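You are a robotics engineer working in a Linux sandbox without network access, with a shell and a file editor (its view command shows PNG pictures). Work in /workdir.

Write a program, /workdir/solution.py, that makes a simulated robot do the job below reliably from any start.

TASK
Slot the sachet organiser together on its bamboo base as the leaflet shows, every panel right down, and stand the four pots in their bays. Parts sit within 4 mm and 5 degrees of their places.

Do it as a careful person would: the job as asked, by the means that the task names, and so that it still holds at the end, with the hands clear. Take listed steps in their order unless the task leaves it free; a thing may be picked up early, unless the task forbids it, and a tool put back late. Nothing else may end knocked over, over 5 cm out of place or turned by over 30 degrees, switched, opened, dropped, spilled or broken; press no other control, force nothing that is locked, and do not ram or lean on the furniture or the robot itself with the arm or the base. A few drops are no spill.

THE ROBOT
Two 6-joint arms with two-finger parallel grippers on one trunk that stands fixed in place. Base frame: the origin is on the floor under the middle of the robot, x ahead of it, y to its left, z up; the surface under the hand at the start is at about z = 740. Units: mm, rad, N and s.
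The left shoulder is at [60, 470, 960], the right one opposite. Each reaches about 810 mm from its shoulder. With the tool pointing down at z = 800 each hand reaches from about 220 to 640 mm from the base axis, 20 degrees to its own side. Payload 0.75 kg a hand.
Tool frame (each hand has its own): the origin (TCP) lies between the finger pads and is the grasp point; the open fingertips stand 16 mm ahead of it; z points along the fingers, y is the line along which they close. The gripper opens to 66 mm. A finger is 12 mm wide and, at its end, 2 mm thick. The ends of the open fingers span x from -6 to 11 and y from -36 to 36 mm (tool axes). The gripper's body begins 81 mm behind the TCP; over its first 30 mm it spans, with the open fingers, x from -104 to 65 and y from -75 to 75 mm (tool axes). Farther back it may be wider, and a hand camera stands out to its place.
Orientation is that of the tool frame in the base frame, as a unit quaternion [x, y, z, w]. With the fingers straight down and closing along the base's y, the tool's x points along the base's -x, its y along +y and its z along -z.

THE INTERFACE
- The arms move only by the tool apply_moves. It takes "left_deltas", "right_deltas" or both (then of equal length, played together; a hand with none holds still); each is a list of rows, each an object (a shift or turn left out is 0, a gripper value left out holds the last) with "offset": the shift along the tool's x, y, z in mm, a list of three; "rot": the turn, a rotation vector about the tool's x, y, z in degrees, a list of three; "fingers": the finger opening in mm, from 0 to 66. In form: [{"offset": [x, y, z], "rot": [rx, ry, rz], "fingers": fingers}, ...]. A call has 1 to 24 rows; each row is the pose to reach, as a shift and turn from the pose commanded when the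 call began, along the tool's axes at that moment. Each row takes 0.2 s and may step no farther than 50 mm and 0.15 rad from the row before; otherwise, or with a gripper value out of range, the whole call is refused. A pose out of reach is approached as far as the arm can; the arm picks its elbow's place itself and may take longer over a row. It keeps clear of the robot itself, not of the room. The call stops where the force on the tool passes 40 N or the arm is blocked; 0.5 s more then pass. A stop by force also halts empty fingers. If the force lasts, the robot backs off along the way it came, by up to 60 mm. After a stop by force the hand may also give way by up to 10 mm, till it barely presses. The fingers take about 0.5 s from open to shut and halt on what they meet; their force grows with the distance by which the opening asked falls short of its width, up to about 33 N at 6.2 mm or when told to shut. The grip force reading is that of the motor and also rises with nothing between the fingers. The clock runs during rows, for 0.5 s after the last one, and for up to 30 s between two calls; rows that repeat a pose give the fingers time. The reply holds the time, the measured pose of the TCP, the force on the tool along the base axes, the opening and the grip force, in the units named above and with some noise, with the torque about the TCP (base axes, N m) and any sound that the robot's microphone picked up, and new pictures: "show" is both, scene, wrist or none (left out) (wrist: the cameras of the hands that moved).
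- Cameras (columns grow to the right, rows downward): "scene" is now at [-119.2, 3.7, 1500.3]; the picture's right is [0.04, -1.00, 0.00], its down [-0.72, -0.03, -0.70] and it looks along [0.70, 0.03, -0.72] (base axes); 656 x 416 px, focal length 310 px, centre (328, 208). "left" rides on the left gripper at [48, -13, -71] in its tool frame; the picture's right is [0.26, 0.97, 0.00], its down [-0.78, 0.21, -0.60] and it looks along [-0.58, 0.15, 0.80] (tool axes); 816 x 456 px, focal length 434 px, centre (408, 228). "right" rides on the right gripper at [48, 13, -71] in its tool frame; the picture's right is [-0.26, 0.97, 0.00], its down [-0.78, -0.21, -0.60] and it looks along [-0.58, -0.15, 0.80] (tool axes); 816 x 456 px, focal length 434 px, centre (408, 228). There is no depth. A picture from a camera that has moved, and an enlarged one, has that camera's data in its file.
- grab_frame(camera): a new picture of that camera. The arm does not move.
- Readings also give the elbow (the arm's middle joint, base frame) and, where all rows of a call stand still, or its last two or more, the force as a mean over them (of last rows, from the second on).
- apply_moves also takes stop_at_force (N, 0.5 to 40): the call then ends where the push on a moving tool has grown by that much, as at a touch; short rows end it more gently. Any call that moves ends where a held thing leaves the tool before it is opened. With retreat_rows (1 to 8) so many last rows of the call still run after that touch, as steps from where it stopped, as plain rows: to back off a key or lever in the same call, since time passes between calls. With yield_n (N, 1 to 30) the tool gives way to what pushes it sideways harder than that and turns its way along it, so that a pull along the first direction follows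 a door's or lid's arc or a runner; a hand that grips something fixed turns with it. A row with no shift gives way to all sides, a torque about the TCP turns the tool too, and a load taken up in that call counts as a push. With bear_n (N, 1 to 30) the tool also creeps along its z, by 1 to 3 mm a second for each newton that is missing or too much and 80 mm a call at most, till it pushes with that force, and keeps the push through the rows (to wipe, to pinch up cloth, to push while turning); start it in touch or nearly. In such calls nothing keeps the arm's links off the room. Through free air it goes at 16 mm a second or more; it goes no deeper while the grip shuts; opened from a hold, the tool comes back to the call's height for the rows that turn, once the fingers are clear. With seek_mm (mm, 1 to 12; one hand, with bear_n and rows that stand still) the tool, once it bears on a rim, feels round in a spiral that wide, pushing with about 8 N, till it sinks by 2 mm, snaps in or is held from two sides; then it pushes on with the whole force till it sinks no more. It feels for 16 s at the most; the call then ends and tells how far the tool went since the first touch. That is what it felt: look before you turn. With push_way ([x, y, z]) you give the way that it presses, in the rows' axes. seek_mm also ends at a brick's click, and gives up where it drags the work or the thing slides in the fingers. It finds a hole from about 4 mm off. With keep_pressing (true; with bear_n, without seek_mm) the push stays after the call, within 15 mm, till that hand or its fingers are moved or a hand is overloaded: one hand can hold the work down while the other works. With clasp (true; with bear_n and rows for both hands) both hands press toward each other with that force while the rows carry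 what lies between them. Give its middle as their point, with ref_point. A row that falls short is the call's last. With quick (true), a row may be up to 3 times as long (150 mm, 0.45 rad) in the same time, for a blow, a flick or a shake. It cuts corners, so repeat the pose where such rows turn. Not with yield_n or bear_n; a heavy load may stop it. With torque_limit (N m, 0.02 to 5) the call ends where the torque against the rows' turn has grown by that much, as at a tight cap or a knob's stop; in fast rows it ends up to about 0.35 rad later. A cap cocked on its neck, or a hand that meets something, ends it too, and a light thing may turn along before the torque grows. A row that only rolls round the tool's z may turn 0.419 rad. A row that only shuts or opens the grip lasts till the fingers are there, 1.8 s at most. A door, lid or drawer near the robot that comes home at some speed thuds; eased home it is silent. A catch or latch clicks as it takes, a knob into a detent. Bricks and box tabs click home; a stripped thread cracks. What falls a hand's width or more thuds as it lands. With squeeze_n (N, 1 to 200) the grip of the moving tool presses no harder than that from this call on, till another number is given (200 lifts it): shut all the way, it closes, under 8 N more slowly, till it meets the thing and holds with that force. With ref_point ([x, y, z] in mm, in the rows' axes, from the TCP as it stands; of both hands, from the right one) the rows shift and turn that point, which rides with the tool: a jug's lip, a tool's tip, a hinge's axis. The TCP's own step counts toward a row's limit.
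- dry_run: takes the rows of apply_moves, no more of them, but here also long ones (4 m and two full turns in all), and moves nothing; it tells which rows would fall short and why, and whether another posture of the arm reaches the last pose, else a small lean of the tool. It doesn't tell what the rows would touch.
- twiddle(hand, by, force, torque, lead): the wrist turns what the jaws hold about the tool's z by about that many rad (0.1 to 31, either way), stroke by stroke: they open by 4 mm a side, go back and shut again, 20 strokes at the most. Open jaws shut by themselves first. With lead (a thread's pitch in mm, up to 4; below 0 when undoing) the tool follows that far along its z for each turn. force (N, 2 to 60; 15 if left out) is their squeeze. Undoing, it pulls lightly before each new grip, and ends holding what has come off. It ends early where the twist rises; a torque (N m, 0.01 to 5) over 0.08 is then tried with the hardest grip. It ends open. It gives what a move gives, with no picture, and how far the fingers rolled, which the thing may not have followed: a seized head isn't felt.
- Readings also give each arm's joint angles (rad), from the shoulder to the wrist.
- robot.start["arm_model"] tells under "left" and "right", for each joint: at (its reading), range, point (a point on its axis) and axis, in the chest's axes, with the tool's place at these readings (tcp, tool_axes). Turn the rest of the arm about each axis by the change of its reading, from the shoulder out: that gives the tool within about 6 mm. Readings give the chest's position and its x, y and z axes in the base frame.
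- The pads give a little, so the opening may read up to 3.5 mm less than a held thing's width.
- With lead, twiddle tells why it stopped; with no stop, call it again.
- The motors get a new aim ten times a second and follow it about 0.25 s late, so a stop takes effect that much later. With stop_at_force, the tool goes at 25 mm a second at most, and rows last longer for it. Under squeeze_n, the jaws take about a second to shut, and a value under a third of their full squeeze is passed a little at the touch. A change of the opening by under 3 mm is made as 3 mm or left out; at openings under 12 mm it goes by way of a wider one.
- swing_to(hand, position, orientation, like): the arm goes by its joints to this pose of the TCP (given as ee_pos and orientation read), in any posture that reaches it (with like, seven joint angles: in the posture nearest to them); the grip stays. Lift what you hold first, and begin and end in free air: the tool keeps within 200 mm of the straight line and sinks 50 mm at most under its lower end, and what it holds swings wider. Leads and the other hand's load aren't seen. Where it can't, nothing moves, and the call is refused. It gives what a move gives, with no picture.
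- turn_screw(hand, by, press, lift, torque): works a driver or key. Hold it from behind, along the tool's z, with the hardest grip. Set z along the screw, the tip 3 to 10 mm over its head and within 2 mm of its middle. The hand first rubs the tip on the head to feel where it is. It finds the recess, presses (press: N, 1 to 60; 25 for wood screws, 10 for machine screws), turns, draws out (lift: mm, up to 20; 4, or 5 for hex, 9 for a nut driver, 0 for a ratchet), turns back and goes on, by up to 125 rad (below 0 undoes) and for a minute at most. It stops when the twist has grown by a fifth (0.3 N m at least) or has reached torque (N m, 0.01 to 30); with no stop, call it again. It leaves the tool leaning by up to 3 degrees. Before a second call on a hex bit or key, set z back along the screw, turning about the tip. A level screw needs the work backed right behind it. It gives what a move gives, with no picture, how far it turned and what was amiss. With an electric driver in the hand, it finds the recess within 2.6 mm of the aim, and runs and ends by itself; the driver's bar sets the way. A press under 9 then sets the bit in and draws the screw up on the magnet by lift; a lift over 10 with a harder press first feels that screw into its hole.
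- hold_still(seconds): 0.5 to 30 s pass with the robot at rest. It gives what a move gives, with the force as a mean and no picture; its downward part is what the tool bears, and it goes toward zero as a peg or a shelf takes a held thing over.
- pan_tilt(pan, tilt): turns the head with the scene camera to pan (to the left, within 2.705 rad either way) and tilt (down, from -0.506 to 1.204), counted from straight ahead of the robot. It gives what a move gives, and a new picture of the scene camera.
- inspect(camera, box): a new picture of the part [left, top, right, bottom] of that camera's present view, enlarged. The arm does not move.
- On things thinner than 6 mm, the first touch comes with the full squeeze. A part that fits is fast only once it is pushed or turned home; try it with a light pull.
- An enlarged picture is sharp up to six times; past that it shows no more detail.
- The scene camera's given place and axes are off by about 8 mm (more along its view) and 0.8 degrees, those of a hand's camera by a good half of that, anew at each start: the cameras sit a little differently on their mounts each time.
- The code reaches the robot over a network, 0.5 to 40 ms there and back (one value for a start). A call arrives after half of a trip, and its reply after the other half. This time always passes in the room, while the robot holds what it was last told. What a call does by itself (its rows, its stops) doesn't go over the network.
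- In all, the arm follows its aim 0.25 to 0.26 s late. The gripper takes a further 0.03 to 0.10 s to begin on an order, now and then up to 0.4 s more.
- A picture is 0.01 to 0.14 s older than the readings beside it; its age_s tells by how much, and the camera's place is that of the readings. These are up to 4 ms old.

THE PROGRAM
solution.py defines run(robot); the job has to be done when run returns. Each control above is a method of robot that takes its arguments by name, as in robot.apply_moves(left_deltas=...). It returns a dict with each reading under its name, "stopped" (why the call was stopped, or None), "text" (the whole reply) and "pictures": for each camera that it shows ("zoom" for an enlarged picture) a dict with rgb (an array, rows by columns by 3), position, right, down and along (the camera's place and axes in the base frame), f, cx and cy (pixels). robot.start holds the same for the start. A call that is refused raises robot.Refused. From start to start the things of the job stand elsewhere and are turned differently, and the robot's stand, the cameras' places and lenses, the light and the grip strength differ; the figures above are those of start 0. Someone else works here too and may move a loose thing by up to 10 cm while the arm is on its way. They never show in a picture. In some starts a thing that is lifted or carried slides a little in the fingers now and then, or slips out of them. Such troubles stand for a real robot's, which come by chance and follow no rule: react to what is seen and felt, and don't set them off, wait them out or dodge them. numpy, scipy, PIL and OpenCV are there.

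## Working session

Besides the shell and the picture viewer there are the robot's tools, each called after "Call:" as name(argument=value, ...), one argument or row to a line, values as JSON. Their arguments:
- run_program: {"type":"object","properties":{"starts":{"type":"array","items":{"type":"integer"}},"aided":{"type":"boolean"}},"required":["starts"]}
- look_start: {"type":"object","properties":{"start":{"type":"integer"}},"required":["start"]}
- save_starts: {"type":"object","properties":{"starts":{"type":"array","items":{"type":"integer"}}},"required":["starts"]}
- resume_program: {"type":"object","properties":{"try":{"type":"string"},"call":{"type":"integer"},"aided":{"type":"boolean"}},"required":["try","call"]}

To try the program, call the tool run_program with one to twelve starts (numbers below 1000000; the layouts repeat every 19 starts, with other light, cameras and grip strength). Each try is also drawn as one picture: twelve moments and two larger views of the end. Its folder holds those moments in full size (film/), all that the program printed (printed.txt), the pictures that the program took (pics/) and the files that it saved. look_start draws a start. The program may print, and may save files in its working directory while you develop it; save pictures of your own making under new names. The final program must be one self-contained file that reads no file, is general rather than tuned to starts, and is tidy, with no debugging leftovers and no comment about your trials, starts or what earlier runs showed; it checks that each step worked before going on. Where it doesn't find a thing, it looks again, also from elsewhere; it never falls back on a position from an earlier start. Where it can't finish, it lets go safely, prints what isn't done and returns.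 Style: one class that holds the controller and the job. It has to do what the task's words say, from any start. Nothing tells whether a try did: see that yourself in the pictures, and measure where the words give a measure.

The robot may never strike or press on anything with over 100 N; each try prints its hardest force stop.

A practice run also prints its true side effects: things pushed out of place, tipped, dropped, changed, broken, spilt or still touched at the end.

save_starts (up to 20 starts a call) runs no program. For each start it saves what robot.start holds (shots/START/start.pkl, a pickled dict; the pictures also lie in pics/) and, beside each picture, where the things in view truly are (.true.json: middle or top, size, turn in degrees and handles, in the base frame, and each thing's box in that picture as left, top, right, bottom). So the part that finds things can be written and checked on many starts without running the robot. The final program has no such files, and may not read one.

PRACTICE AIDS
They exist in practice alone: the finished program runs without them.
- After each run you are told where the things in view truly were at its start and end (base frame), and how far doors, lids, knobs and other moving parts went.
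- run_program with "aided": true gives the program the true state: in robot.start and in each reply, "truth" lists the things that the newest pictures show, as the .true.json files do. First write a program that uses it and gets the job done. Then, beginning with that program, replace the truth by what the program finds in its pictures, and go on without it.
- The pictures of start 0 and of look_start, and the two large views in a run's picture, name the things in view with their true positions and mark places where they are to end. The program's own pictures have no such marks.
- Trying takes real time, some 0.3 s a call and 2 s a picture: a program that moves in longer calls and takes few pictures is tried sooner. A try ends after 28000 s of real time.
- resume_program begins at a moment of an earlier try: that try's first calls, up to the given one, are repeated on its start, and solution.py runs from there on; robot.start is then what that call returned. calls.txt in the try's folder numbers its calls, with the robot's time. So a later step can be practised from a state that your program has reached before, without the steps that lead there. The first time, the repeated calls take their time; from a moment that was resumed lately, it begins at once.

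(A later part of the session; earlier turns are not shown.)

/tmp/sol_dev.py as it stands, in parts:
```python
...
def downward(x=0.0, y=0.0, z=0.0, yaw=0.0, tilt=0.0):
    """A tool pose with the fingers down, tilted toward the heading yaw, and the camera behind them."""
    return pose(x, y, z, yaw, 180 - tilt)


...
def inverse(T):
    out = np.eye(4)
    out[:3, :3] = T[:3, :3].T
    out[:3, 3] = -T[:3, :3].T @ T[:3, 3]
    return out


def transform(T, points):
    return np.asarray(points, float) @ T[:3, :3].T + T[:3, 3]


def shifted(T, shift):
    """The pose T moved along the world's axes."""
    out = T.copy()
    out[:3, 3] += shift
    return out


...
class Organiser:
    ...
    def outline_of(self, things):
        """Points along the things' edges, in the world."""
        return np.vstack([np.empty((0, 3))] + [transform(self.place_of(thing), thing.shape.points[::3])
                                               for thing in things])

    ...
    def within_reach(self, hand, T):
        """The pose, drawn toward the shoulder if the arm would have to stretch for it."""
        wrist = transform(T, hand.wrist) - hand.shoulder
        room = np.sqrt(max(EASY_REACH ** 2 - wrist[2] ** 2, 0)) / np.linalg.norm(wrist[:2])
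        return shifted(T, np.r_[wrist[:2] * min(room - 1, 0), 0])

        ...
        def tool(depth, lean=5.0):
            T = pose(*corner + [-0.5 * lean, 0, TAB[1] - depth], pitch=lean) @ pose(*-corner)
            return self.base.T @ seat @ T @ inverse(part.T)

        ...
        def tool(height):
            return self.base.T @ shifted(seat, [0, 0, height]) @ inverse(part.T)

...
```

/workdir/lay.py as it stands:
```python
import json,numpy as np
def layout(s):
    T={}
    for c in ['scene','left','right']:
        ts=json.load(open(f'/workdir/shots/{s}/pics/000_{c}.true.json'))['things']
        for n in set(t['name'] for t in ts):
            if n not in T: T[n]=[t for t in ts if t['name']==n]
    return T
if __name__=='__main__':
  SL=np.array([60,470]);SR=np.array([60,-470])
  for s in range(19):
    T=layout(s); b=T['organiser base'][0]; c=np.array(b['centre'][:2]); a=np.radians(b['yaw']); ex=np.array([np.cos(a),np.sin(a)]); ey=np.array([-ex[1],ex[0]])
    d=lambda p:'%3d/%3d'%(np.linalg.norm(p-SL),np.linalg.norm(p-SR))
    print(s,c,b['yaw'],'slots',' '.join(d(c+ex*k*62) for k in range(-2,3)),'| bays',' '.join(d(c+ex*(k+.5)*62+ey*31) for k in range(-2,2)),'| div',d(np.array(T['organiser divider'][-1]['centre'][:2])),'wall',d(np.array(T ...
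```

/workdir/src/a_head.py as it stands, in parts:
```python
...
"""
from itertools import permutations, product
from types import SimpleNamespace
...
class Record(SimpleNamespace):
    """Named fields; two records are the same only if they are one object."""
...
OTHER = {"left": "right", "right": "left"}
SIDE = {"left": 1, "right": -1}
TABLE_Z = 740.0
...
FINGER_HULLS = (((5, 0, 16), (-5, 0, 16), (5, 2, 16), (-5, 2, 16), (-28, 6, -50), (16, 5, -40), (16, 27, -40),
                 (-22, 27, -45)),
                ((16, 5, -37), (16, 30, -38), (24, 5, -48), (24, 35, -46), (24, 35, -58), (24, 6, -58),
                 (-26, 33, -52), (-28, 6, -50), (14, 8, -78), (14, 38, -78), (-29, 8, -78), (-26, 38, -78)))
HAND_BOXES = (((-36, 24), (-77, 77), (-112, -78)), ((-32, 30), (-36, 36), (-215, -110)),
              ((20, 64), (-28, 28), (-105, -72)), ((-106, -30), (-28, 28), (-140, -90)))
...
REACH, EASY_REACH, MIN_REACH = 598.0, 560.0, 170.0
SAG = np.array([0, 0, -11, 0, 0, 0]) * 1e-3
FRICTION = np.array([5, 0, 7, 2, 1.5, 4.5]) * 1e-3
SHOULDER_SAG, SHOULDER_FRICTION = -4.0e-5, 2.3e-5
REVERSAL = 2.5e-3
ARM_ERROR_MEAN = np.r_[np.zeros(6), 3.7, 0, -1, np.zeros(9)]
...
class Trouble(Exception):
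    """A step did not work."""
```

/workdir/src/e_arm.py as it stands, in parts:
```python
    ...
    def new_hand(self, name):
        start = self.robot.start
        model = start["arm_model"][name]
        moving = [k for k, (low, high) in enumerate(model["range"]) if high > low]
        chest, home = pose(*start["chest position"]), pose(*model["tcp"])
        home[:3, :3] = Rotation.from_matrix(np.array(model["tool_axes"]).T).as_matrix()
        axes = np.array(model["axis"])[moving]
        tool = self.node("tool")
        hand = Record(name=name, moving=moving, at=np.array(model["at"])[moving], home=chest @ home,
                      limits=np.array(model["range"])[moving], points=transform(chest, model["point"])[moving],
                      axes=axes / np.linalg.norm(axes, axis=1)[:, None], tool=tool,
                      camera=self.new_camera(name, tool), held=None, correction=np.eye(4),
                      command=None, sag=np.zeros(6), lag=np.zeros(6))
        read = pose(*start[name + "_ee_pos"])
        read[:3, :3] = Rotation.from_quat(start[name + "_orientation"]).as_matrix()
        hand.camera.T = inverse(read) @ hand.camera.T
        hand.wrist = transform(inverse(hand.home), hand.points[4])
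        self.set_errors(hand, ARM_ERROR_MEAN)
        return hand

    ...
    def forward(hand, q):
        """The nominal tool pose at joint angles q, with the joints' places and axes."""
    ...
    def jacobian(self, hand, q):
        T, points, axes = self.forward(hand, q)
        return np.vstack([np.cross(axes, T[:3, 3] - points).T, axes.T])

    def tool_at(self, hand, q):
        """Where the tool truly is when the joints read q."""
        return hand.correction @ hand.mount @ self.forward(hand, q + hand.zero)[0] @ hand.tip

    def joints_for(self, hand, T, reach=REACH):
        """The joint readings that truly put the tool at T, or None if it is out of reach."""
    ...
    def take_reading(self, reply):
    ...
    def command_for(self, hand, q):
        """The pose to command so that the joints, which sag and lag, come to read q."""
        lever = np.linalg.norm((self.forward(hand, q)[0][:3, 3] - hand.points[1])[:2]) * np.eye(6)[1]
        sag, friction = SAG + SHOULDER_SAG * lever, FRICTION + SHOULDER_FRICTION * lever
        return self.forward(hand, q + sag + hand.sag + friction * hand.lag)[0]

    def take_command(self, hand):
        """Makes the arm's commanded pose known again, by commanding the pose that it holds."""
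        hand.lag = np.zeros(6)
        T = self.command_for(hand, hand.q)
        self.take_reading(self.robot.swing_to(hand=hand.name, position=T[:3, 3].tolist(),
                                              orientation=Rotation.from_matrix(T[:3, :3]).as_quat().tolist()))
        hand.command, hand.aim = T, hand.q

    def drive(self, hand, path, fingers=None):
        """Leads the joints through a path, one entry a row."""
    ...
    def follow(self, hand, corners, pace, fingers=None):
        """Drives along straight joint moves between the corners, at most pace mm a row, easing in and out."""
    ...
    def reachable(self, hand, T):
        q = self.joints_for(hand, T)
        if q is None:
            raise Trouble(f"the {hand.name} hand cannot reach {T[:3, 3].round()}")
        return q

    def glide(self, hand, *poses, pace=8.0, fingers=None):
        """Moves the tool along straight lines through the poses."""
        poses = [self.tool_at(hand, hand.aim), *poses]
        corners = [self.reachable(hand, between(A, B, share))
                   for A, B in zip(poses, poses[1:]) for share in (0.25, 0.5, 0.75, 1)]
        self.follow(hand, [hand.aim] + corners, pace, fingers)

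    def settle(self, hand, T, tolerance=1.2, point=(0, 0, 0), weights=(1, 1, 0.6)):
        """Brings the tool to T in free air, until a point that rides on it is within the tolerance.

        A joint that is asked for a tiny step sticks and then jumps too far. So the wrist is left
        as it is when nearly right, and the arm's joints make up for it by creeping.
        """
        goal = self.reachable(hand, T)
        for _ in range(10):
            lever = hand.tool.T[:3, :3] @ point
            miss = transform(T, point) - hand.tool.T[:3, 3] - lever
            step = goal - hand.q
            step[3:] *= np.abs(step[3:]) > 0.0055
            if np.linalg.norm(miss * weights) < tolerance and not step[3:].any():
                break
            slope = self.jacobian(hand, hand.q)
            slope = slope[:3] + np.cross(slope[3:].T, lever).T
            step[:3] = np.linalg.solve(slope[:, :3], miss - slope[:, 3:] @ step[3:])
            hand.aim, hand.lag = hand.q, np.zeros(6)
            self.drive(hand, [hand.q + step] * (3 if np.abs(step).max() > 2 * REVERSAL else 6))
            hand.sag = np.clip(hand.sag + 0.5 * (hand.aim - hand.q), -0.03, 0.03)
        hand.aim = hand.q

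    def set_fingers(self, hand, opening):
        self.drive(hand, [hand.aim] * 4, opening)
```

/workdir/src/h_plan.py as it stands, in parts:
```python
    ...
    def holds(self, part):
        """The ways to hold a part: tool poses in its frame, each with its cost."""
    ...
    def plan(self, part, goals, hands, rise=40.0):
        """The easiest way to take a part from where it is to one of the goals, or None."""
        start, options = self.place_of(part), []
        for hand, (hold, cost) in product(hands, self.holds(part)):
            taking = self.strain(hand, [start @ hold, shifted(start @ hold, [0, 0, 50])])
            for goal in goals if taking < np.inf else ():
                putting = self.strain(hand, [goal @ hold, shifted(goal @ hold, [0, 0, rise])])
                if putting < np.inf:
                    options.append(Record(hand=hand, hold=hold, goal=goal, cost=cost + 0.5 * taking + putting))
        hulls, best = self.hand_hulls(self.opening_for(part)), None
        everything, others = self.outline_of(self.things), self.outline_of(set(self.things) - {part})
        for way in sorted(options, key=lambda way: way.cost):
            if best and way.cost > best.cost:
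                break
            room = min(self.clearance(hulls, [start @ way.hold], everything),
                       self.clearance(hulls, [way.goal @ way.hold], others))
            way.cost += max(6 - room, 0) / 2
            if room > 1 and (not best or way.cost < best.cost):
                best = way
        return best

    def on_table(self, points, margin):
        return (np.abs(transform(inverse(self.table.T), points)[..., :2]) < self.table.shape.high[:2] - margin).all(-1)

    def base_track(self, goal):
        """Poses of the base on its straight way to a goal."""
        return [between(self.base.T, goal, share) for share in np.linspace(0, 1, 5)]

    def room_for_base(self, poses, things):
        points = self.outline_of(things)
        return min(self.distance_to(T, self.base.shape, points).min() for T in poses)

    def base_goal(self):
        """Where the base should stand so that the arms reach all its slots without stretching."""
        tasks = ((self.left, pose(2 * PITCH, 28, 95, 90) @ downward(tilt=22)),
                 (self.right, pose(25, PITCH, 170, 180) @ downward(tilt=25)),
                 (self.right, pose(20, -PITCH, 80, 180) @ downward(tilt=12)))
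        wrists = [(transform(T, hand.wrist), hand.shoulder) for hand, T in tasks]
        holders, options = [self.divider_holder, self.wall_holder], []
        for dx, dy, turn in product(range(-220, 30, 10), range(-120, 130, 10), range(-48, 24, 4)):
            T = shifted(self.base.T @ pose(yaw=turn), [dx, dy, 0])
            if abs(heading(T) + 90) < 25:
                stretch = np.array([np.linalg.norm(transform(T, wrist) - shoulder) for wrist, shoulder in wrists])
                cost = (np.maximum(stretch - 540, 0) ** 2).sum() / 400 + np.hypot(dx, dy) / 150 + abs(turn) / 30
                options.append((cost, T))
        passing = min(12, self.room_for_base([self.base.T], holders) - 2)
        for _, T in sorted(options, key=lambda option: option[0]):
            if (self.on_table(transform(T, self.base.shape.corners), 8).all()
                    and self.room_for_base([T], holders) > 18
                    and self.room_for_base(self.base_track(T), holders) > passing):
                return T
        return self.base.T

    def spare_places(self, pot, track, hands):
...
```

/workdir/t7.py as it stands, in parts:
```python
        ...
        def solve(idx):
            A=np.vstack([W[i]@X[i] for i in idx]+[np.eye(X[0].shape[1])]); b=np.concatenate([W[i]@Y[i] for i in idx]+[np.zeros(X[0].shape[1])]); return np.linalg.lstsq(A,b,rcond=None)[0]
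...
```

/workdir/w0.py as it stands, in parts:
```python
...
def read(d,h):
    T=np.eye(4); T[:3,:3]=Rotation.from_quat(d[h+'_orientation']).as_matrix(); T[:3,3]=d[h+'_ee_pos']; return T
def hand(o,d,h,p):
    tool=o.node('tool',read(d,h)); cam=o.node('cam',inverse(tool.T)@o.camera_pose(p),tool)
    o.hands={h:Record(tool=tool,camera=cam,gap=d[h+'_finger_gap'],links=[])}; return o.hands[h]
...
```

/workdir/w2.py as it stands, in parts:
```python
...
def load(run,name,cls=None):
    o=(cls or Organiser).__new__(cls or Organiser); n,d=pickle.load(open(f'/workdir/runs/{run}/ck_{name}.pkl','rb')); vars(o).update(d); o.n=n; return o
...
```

View /workdir/pics/m1.png

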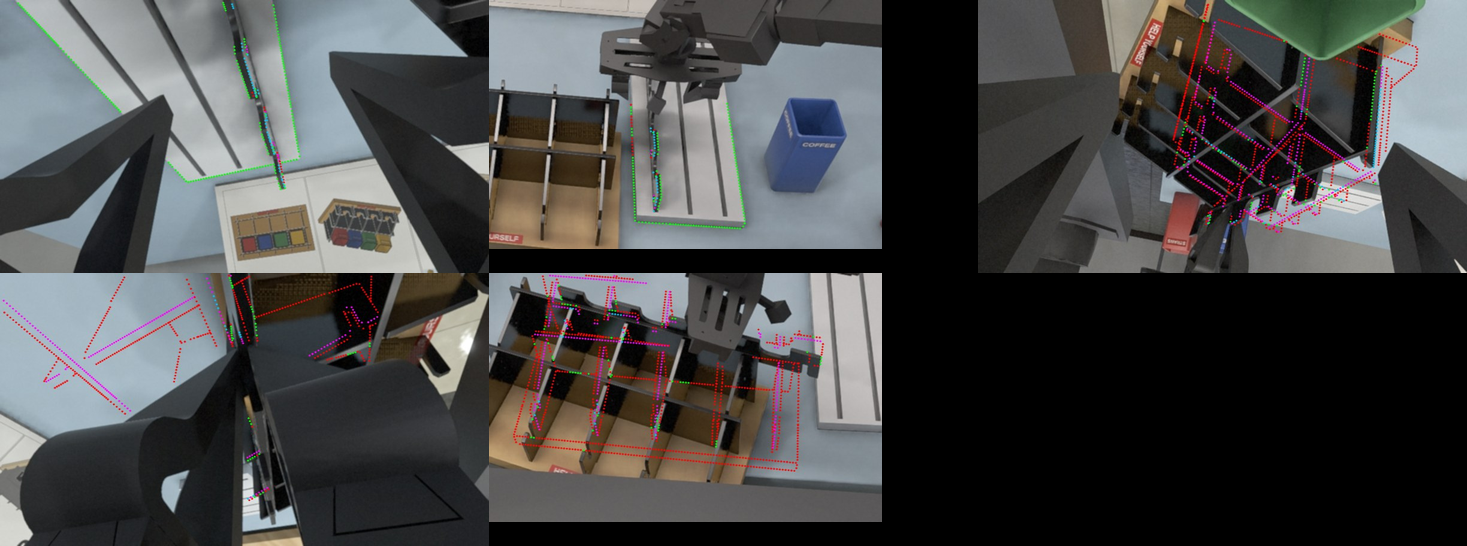

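```bash
cd /workdir; cat t22.py w1.py; cat > t28.py <<'E'
import pickle,numpy as np
np.set_printoptions(precision=4,suppress=True)
D=pickle.load(open('/tmp/D.pkl','rb'))
from scipy.optimize import least_squares
for j in range(6):
    d=[x for x in D if abs(x['d4'][j])>0.012 and abs(x['dq'][j])>0.015 and x['d1'][j]*x['d4'][j]>0]
    L=np.array([x['lev'][j][2] for x in d]); sg=np.array([np.sign(x['d4'][j]) for x in d]); e=np.array([x['e'][j]*1e3 for x in d]); held=np.array([x['gap']<56 and x['gap']>1 and not 15<x['gap']<30 for x in d])
    for nm,A in (('lev,sg,sg|lev|',np.c_[L,sg,sg*abs(L)]),('lev,sg',np.c_[L,sg]),('lev,sg,held*lev,1',np.c_[L,sg,held*L,np.ones(len(L))])):
        p=least_squares(lambda p:A@p-e,np.zeros(A.shape[1]),loss='soft_l1',f_scale=4).x; print(j,len(d),nm,p,'mad sd %.1f'%(1.48*np.median(abs(A@p-e))))
E
python3 t28.py
```

```text
from w1 import *
# offline dry run of the arrangement
class Dry(Organiser):
    def park(s,h): pass
    def take(s,way,part): s.way=way; print(part.name[0].upper()+way.hand.name[0],way.goal[:2,3].round(),round(np.degrees(np.arccos(-way.hold[2,2]))),'c%.1f'%way.cost,end='; '); part.T=way.goal; s.t0=time.time()
    carry=glide=let_go=locate=lambda s,*a,**k:None
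    def draw_base(s,goal):
        w=s.plan(s.base,[goal],s.hands.values()); print('base',w and w.hand.name,w and (w.hold@pose(z=16))[:2,3]); s.base.T=goal
ims=[]
for k in range(19):
    o=truthworld(k,Dry); print(k,end=' '); o.t0=time.time()
    try: o.arrange()
    except Trouble as e: print('   TROUBLE',e)
    ims.append(topview(o)); out=[]
    for p in o.dividers+o.walls+o.pots_in_turn():
        w=o.plan(p,[o.base.T@x for x in o.seats(p)],o.hands.values(),o.mouth_of(p)+16)
        out.append('--' if not w else '%s%s%d%s/%.0f'%(p.name[0].upper() if p in o.pots else '',w.hand.name[0],round(np.degrees(np.arccos(-w.hold[2,2]))),('@%d'%round((w.hold@pose(z=16))[0,3]) if p in o.walls else ''),w.cost))
        p.parent=o.base; p.T=o.seats(p)[0]
    print('   ',*out)
mont(ims[:15],'pics/m1.png',3,0.7)
# offline world from the truth of a layout
from dev import *
from lay import layout
import time
m=module(); globals().update({k:v for k,v in vars(m).items() if k[:2]!='__'})
class R0: pass
def truthworld(s,cls=None):
    r=R0(); r.start=pickle.load(open(f'/workdir/shots/{s}/start.pkl','rb')); o=(cls or Organiser)(r); T=layout(s)
    P=lambda t,z,dy=0: pose(*t['centre'][:2],z,t['yaw']+dy)
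    o.base.T=P(T['organiser base'][0],758); o.divider_holder.T=P(T['organiser divider'][2],758); o.wall_holder.T=P(T['tall organiser wall'][0],756,-90)
    for p,c in zip(o.pots,POT_COLOURS): p.T=P([T[n][0] for n in T if n.startswith(c)][0],740)
    pic=r.start['pictures']['scene']; wide=o.as_view(pic,o.head)
    o.table.T=o.candidates(wide,o.table,1)[0]
    o.fit([wide],[o.table],[(o.table,spread(20,20,yaw=2)),(o.head,spread(5,5,12,.6,.6,.6))])
    o.things=[o.base,o.divider_holder,o.wall_holder]+o.parts
    return o
def topview(o,extra=(),S=0.45):
    im=np.full((int(700*S),int(1400*S),3),255,np.uint8)
    px=lambda p:np.round(np.c_[700-p[:,1],850-p[:,0]]*S).astype(np.int32)
    def box(T,sh,c):
        cv2.polylines(im,[cv2.convexHull(px(transform(T,sh.corners)))],True,c,1)
    C={'black':(0,0,0),'grey':(128,128,128),'bamboo':(200,130,40),'red':(255,0,0),'green':(0,160,0),'blue':(0,0,255),'yellow':(200,200,0),'table':(100,200,255)}
    for t in [o.table]+o.things: box(o.place_of(t),t.shape,C[t.shape.colour])
    for T,sh in extra: box(T,sh,(255,0,255))
    return im
0 86 lev,sg,sg|lev| [0.     5.1643 0.    ] mad sd 4.2
0 86 lev,sg [0.     5.1643] mad sd 4.2
0 86 lev,sg,held*lev,1 [ 0.      5.0811 -7.7764 -1.2392] mad sd 4.4
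1 266 lev,sg,sg|lev| [0.0389 1.3623 0.0234] mad sd 3.1
1 266 lev,sg [ 0.0377 12.4902] mad sd 3.6
1 266 lev,sg,held*lev,1 [ 0.0503 12.6862  0.0001  6.2411] mad sd 4.0
2 244 lev,sg,sg|lev| [0.0376 6.0046 0.0097] mad sd 3.8
2 244 lev,sg [0.0378 8.9091] mad sd 3.7
2 244 lev,sg,held*lev,1 [0.0392 8.8555 0.0024 0.7911] mad sd 3.7
3 97 lev,sg,sg|lev| [0.0435 2.2032 0.0125] mad sd 4.6
3 97 lev,sg [0.0467 2.6225] mad sd 4.8
3 97 lev,sg,held*lev,1 [0.0489 2.3859 0.0092 1.168 ] mad sd 4.3
4 299 lev,sg,sg|lev| [0.0219 2.5253 0.0083] mad sd 4.2
4 299 lev,sg [0.0231 2.7979] mad sd 4.2
4 299 lev,sg,held*lev,1 [ 0.0082  2.8609  0.0265 -0.0786] mad sd 4.0
5 155 lev,sg,sg|lev| [-49.5284   4.8533  20.4249] mad sd 5.2
5 155 lev,sg [-53.5175   5.1547] mad sd 5.1
5 155 lev,sg,held*lev,1 [-76.5809   5.1693  95.963   -1.1307] mad sd 5.0
```

```bash
cd /workdir; cp -r src /tmp/src_015; python3 - <<'E'
import re
def sub(f,a,b,n=1):
    s=open(f).read(); assert s.count(a)>=1,(f,a); open(f,'w').write(s.replace(a,b) if n==0 else s.replace(a,b,n))
sub('src/a_head.py','''SAG = np.array([0, 0, -11, 0, 0, 0]) * 1e-3
FRICTION = np.array([5, 0, 7, 2, 1.5, 4.5]) * 1e-3
SHOULDER_SAG, SHOULDER_FRICTION = -4.0e-5, 2.3e-5
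''','''SAG_PER_LEVER = np.array([0, 3.9, 3.8, 4.5, 2.2, 0]) * 1e-5
FRICTION = np.array([5, 1.4, 5.5, 2.2, 2.2, 4.5]) * 1e-3
FRICTION_PER_LEVER = np.array([0, 2.3, 1, 1, 1, 0]) * 1e-5
''')
sub('src/e_arm.py','command=None, sag=np.zeros(6), lag=np.zeros(6))','command=None, push=np.zeros(6), lag=np.zeros(6))')
sub('src/e_arm.py','''        lever = np.linalg.norm((self.forward(hand, q)[0][:3, 3] - hand.points[1])[:2]) * np.eye(6)[1]
        sag, friction = SAG + SHOULDER_SAG * lever, FRICTION + SHOULDER_FRICTION * lever
        return self.forward(hand, q + sag + hand.sag + friction * hand.lag)[0]

    def take_command(self, hand):
        """Makes the arm's commanded pose known again, by commanding the pose that it holds."""
        hand.lag = np.zeros(6)
        T = self.command_for(hand, hand.q)
        self.take_reading(self.robot.swing_to(hand=hand.name, position=T[:3, 3].tolist(),
                                              orientation=Rotation.from_matrix(T[:3, :3]).as_quat().tolist()))
        hand.command, hand.aim = T, hand.q
''','''        lever = self.jacobian(hand, q)[2]
        friction = FRICTION + FRICTION_PER_LEVER * np.abs(lever)
        return self.forward(hand, q + SAG_PER_LEVER * lever + friction * hand.lag + hand.push)[0]

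    @staticmethod
    def relax(hand):
        """Lets the next move begin where the arm is, without the push that it may have had."""
        hand.aim, hand.lag, hand.push = hand.q, np.zeros(6), np.zeros(6)

    def take_command(self, hand):
        """Makes the arm's commanded pose known again, by commanding the pose that it holds."""
        self.relax(hand)
        T = self.command_for(hand, hand.q)
        self.take_reading(self.robot.swing_to(hand=hand.name, position=T[:3, 3].tolist(),
                                              orientation=Rotation.from_matrix(T[:3, :3]).as_quat().tolist()))
        hand.command, hand.aim = T, hand.q
''')
s=open('src/e_arm.py').read()
a=s.index('    def settle('); b=s.index('    def set_fingers')
s=s[:a]+'''    def settle(self, hand, T, tolerance=(3, 2, 3), points=((0, 0, 0),), tries=4):
        """Brings the tool to T in free air, until points that ride on it are within the tolerance.

        The tolerance holds along the fingers' pads, across them and upward. A joint that is asked for a
        tiny step sticks and then jumps too far. So the wrist is left as it is when nearly right, and
        the arm's joints make up for it by creeping.
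        """
        goal, across = self.reachable(hand, T), T[:3, 1]
        scale = np.array([np.cross(across, [0, 0, 1]), across, [0, 0, 1]]).T / tolerance
        for _ in range(tries):
            levers = np.array(points) @ hand.tool.T[:3, :3].T
            misses = transform(T, points) - hand.tool.T[:3, 3] - levers
            step = goal - hand.q
            if np.linalg.norm(misses @ scale, axis=1).max() < 1 and np.abs(step[3:]).max() < 0.014:
                break
            step[3:] *= np.abs(step[3:]) > 0.0055
            slope = self.jacobian(hand, hand.q)
            slope = slope[:3] + np.cross(slope[3:].T, levers.mean(axis=0)).T
            step[:3] = np.linalg.solve(slope[:, :3], misses.mean(axis=0) - slope[:, 3:] @ step[3:])
            hand.aim, hand.lag = hand.q, np.zeros(6)
            self.drive(hand, [hand.q + step] * (3 if np.abs(step).max() > 2 * REVERSAL else 6))
            hand.push = np.clip(hand.push + 0.5 * (hand.aim - hand.q), -0.012, 0.012)
        self.relax(hand)

'''+s[b:]
open('src/e_arm.py','w').write(s)
E
cat > src/g_path.py <<'E'

    # ------------------------------------------------------------------ keeping clear

    @staticmethod
    def hand_hulls(opening, held=None):
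        """The fingers and the body of a hand, and what it holds, as convex sets of points in the tool's frame."""
        hulls = [(np.array(part) + [0, opening / 2, 0]) * [1, side, 1] for part in FINGER_HULLS for side in (1, -1)]
        hulls += [np.array(list(product(*box)), float) for box in HAND_BOXES]
        return hulls + [transform(held.T, held.shape.corners)] if held else hulls

    @staticmethod
    def clearance(hulls, poses, obstacles):
        """For each pose, the least distance from the hulls to the table and the obstacles' points, up to 40."""
        faces = [ConvexHull(hull).equations for hull in hulls]
        rooms = []
        for T in poses:
            points = transform(inverse(T), obstacles)
            rooms.append(min(40, transform(T, np.vstack(hulls))[:, 2].min() - TABLE_Z))
            for hull, face in zip(hulls, faces):
                near = points[((points > hull.min(axis=0) - 40) & (points < hull.max(axis=0) + 40)).all(axis=1)]
                if len(near):
                    rooms[-1] = min(rooms[-1], (near @ face[:, :3].T + face[:, 3]).max(axis=1).min())
        return np.array(rooms)

    def obstacles(self, hand):
        """Points on all that the hand must not touch: the things, and the other hand."""
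        other = self.hands[OTHER[hand.name]]
        corners = transform(other.tool.T, np.vstack(self.hand_hulls(other.gap)))
        things = [thing for thing in self.things if thing is not hand.held]
        return np.vstack([self.outline_of(things), corners, np.linspace(*other.links[1:], 12)])

    def lift(self, hand, least=0):
        """Raises a hand straight up by at least so much, and till it is clear of the things or at its reach."""
        self.relax(hand)
        poses = [shifted(hand.tool.T, [0, 0, rise]) for rise in range(0, 150, 5)]
        poses = list(takewhile(lambda T: self.joints_for(hand, T) is not None, poses))
        rooms = self.clearance(self.hand_hulls(hand.gap, hand.held), poses, self.obstacles(hand))
        clear = [T for T, room in zip(poses, rooms) if room > 12 and T[2, 3] > hand.tool.T[2, 3] + least - 1]
        if poses:
            self.glide(hand, clear[0] if clear else poses[-1], pace=6)

    def travel(self, hand, T, fingers=None):
        """Takes the tool and what it holds to T, as high over the things on the way as is needed."""
        hand.correction = np.eye(4)
        start, goal = self.tool_at(hand, hand.aim), self.reachable(hand, T)
        if np.abs(goal - hand.aim).max() < 0.03 and not hand.held:
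            return
        hulls, obstacles = self.hand_hulls(max(hand.gap, fingers or 0), hand.held), self.obstacles(hand)
        at_ends, routes = self.clearance(hulls, [start, T], obstacles), []
        for rise in (None, 0, 30, 60, 90, 130, 170):
            corners = [hand.aim, goal]
            if rise is not None:
                level = min(start[2, 3], T[2, 3]) + rise + 30
                above = [shifted(end, [0, 0, max(level - end[2, 3], 0)]) for end in (start, T)]
                vias = [self.joints_for(hand, self.within_reach(hand, end)) for end in above]
                corners[1:1] = [q for q in vias if q is not None]
            poses = [self.tool_at(hand, q) for a, b in zip(corners, corners[1:])
                     for q in np.linspace(a, b, 3 + int(np.abs(b - a).max() / 0.04))]
            way = np.linalg.norm(np.array(poses)[:, None, :2, 3] - [start[:2, 3], T[:2, 3]], axis=2)
            wanted = np.minimum((at_ends + 0.3 * way).min(axis=1), 28) - 3
            rooms = self.clearance(hulls, poses, obstacles)
            routes.append(Record(spare=(rooms - wanted).min(), room=rooms.min(), corners=corners))
            if routes[-1].spare >= 0:
                break
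        route = max(routes, key=lambda route: route.spare)
        if route.room < min(*at_ends - 3, 6):
            raise Trouble(f"the {hand.name} hand finds no free way")
        self.follow(hand, route.corners, 24 if hand.held else 36, fingers)

    def park(self, hand):
        """Takes a hand out of the other's way and out of the head's view."""
        self.travel(hand, downward(290, SIDE[hand.name] * 560, TABLE_Z + 380))
E
python3 - <<'E'
def sub(f,a,b,n=1):
    s=open(f).read(); assert s.count(a)>=1,(f,a); open(f,'w').write(s.replace(a,b) if n==0 else s.replace(a,b,n))
sub('/workdir/src/a_head.py','from itertools import permutations, product','from itertools import product, takewhile')
f='/workdir/src/h_plan.py'
sub(f,'''            room = min(self.clearance(hulls, [start @ way.hold], everything),
                       self.clearance(hulls, [way.goal @ way.hold], others))
            way.cost += max(6 - room, 0) / 2
''','''            room = min(*self.clearance(hulls, [start @ way.hold], everything),
                       *self.clearance(hulls, [way.goal @ way.hold], others))
            way.cost += (max(7 - room, 0) / 2) ** 2
''')
sub(f,'''        passing = min(12, self.room_for_base([self.base.T], holders) - 2)
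        for _, T in sorted(options, key=lambda option: option[0]):
            if (self.on_table(transform(T, self.base.shape.corners), 8).all()
                    and self.room_for_base([T], holders) > 18
                    and self.room_for_base(self.base_track(T), holders) > passing):
                return T
        return self.base.T
''','''        passing, least, best = min(12, self.room_for_base([self.base.T], holders) - 2), np.inf, self.base.T
        for cost, T in sorted(options, key=lambda option: option[0]):
            if cost < least and self.on_table(transform(T, self.base.shape.corners), 8).all():
                room = self.room_for_base([T], holders)
                cost += (max(50 - room, 0) / 14) ** 2
                if cost < least and room > 18 and self.room_for_base(self.base_track(T), holders) > passing:
                    least, best = cost, T
        return best
''')
E
sed -i 's/carry=glide=let_go=locate=/carry=glide=lift=let_go=locate=/; s/round((w.hold@pose(z=16))\[0,3\]) if p in o.walls else ..),w.cost))/round((w.hold@pose(z=16))[0,3]) if p in o.walls else ""),w.cost))/' t22.py; time python3 t22.py
```

```text
0 Gl [290. 370.] 0 c0.1; Rl [310. 500.] 10 c1.0; Yr [290.  10.] 10 c0.6; Yl [390. 620.] 0 c0.1; base left [-31.   0.]
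    l15/0 l15/0 l15/0 l15/0 l25/2 r35@-12/5 r20@-22/4 r20@-22/2 Br30/5 Rl10/3 Gl0/0 Yl0/0
1 Gl [340. 390.] 0 c0.1; Rr [ 320. -350.] 10 c0.5; Yr [310.   0.] 10 c0.5; Yl [400. 510.] 10 c0.3; base left [-31. -40.]
    l15/0 l15/0 l15/0 l20/1 l35/3 r35@-12/4 r20@-22/4 r20@-12/2 Br30/5 Rr10/2 Gl10/3 Yl0/1
2 Gl [330. 600.] 0 c0.0; Rr [ 340. -280.] 20 c3.0; Yr [330.   0.] 10 c0.5; Yl [460. 630.] 10 c0.3; base left [-31. -40.]
    l15/0 l15/0 l15/0 l15/1 l25/4 r35@-12/6 r20@-22/4 r20@-12/2 Br40/6 Rr20/4 Gl0/0 Yl0/0
3 Gl [330. 390.] 0 c0.0; Rl [360. 520.] 0 c0.2; Yr [320. -10.] 20 c0.9; Yl [330. 640.] 10 c0.4; base left [-31.   0.]
    l15/0 l15/0 l15/0 l15/0 l25/1 r35@-74/8 r20@-74/6 r20@-12/4 Br40/7 Rl20/3 Gl0/0 Yl0/0
4 Gl [300. 500.] 0 c0.1; Rr [ 290. -420.] 0 c0.1; base left [-93. -20.]
    l15/0 l15/0 l15/0 l20/1 l25/3 r25@-22/3 r20@-12/2 r15@-22/2 Yr50/9 Br20/3 Gl10/2 Rr10/1
5 Rl [280. 410.] 0 c0.1; Gl [390. 500.] 0 c0.0; Yr [270.  10.] 10 c0.8; Yl [280. 590.] 0 c0.0; base left [-31.   0.]
    l15/0 l15/0 l15/0 l15/0 l20/2 r35@-12/5 r20@-12/4 r15@-22/2 Br30/5 Rl20/3 Yl0/0 Gl0/0
6 Gl [350. 590.] 0 c0.0; Rr [ 480. -300.] 10 c0.6; Yr [340.   0.] 30 c1.8; Yl [480. 610.] 10 c0.4; base left [-31. -40.]
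    l15/0 l15/0 l15/0 l20/1 l30/3 r35@-74/7 r20@-74/6 r20@-74/5 Br40/6 Rr30/3 Gl0/1 Yl0/0
7 Gl [340. 410.] 0 c0.0; Rl [350. 540.] 0 c0.0; Yr [330.  20.] 30 c1.5; Yl [420. 640.] 0 c0.2; base left [-31. -20.]
    l15/0 l15/0 l15/0 l15/0 l15/1 r40@-74/13 r20@-74/9 r20@-22/9 Br50/11 Rl10/2 Gl0/0 Yl0/0
8 Gl [390. 350.] 0 c0.0; Rr [ 480. -430.] 10 c0.5; Yr [390. -10.] 30 c1.7; Yl [410. 480.] 20 c0.7; base left [-31. -40.]
    l20/1 l15/1 l15/1 l30/2 l40/6 r35@-74/10 r20@-74/7 r20@-74/5 Br50/7 Rr30/5 Gl20/2 Yl0/1
9 Gl [360. 350.] 0 c0.0; Rr [ 340. -420.] 10 c0.8; Yr [340.   0.] 10 c0.6; Yl [440. 460.] 10 c0.4; base left [-93. -40.]
    l15/0 l15/0 l15/0 l20/1 l30/2 r35@-12/5 r20@-22/5 r20@-22/3 Br40/5 Rr20/4 Gl10/2 Yl0/1
10 Gl [290. 330.] 0 c0.0; Rr [ 290. -510.] 0 c0.0; base left [-31. -40.]
    l15/0 l15/0 l15/0 l15/0 l30/2 r30@-12/3 r20@-12/3 r15@-22/2 Yr50/9 Br20/4 Rr10/2 Gl10/2
11 Gl [280. 480.] 0 c0.1; Rr [ 300. -400.] 0 c0.0; base left [-93. -40.]
    l15/0 l15/0 l15/0 l25/3 l40/9 r20@-22/2 r10@-22/2 r5@-22/2 Yr40/7 Gl10/2 Br20/2 Rr0/0
12 Gl [340. 330.] 0 c0.0; Rr [ 430. -440.] 10 c0.4; Yr [340.   0.] 10 c0.5; Yl [380. 460.] 10 c0.4; base left [-93. -40.]
    l15/0 l15/0 l15/0 l25/1 l35/3 r35@-12/5 r20@-22/4 r20@-22/3 Br40/5 Rr20/3 Gl20/3 Yl0/1
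13 Gl [340. 390.] 0 c0.1; Rl [370. 520.] 0 c0.0; Yr [340.  50.] 30 c1.6; Yl [450. 640.] 0 c0.0; base left [-31. -20.]
    l15/0 l15/0 l15/0 l15/0 l20/1 r35@-74/8 r20@-74/7 r20@-74/5 Br40/8 Rl20/3 Gl0/0 Yl0/0
14 Gl [280. 580.] 0 c0.0; Rl [480. 640.] 0 c0.0; Yr [280.  40.] 20 c1.0; Yl [270. 350.] 0 c0.0; base left [-31.   0.]
    l15/0 l15/0 l15/0 l15/0 l15/1 r35@-12/6 r20@-22/5 r15@-31/4 Br40/5 Rl10/1 Gl0/0 Yl0/0
15 Gl [410. 310.] 0 c0.1; Rr [ 380. -360.] 20 c2.0; Yr [380.   0.] 20 c0.8; Yl [440. 440.] 20 c0.7; base left [-93. -40.]
    l15/0 l15/0 l20/1 l35/2 l40/6 r35@-74/8 r20@-74/6 r20@-12/3 Br40/6 Rr30/4 Gl20/3 Yl10/2
16 Gl [290. 370.] 0 c0.0; Rl [290. 510.] 0 c0.0; Yr [280.  10.] 10 c0.5; Yl [370. 630.] 0 c0.0; base left [-31. -20.]
    l15/0 l15/0 l15/0 l15/0 l15/1 r35@-12/5 r20@-22/4 r15@-22/2 Br30/5 Rl10/2 Yl0/0 Gl0/0
17 Gl [350. 560.] 0 c0.0; Rr [ 500. -290.] 10 c0.7; Yr [350.  20.] 20 c1.2; Yl [480. 610.] 10 c0.3; base left [-31. -40.]
    l15/0 l15/0 l15/0 l15/1 l30/3 r35@-74/7 r20@-74/6 r20@-22/3 Br40/6 Rr30/3 Gl0/1 Yl0/0
18 Gl [300. 340.] 0 c0.1; Rr [ 300. -350.] 0 c0.4; Yr [300.   0.] 10 c0.5; Yl [310. 480.] 0 c0.3; base left [-31.   0.]
    l15/0 l15/0 l15/0 l15/0 l25/3 r35@-12/4 r20@-12/3 r15@-22/2 Br30/5 Rr10/2 Gl0/0 Yl0/0
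real	0m31.494s
user	0m30.970s
sys	0m0.592s
```

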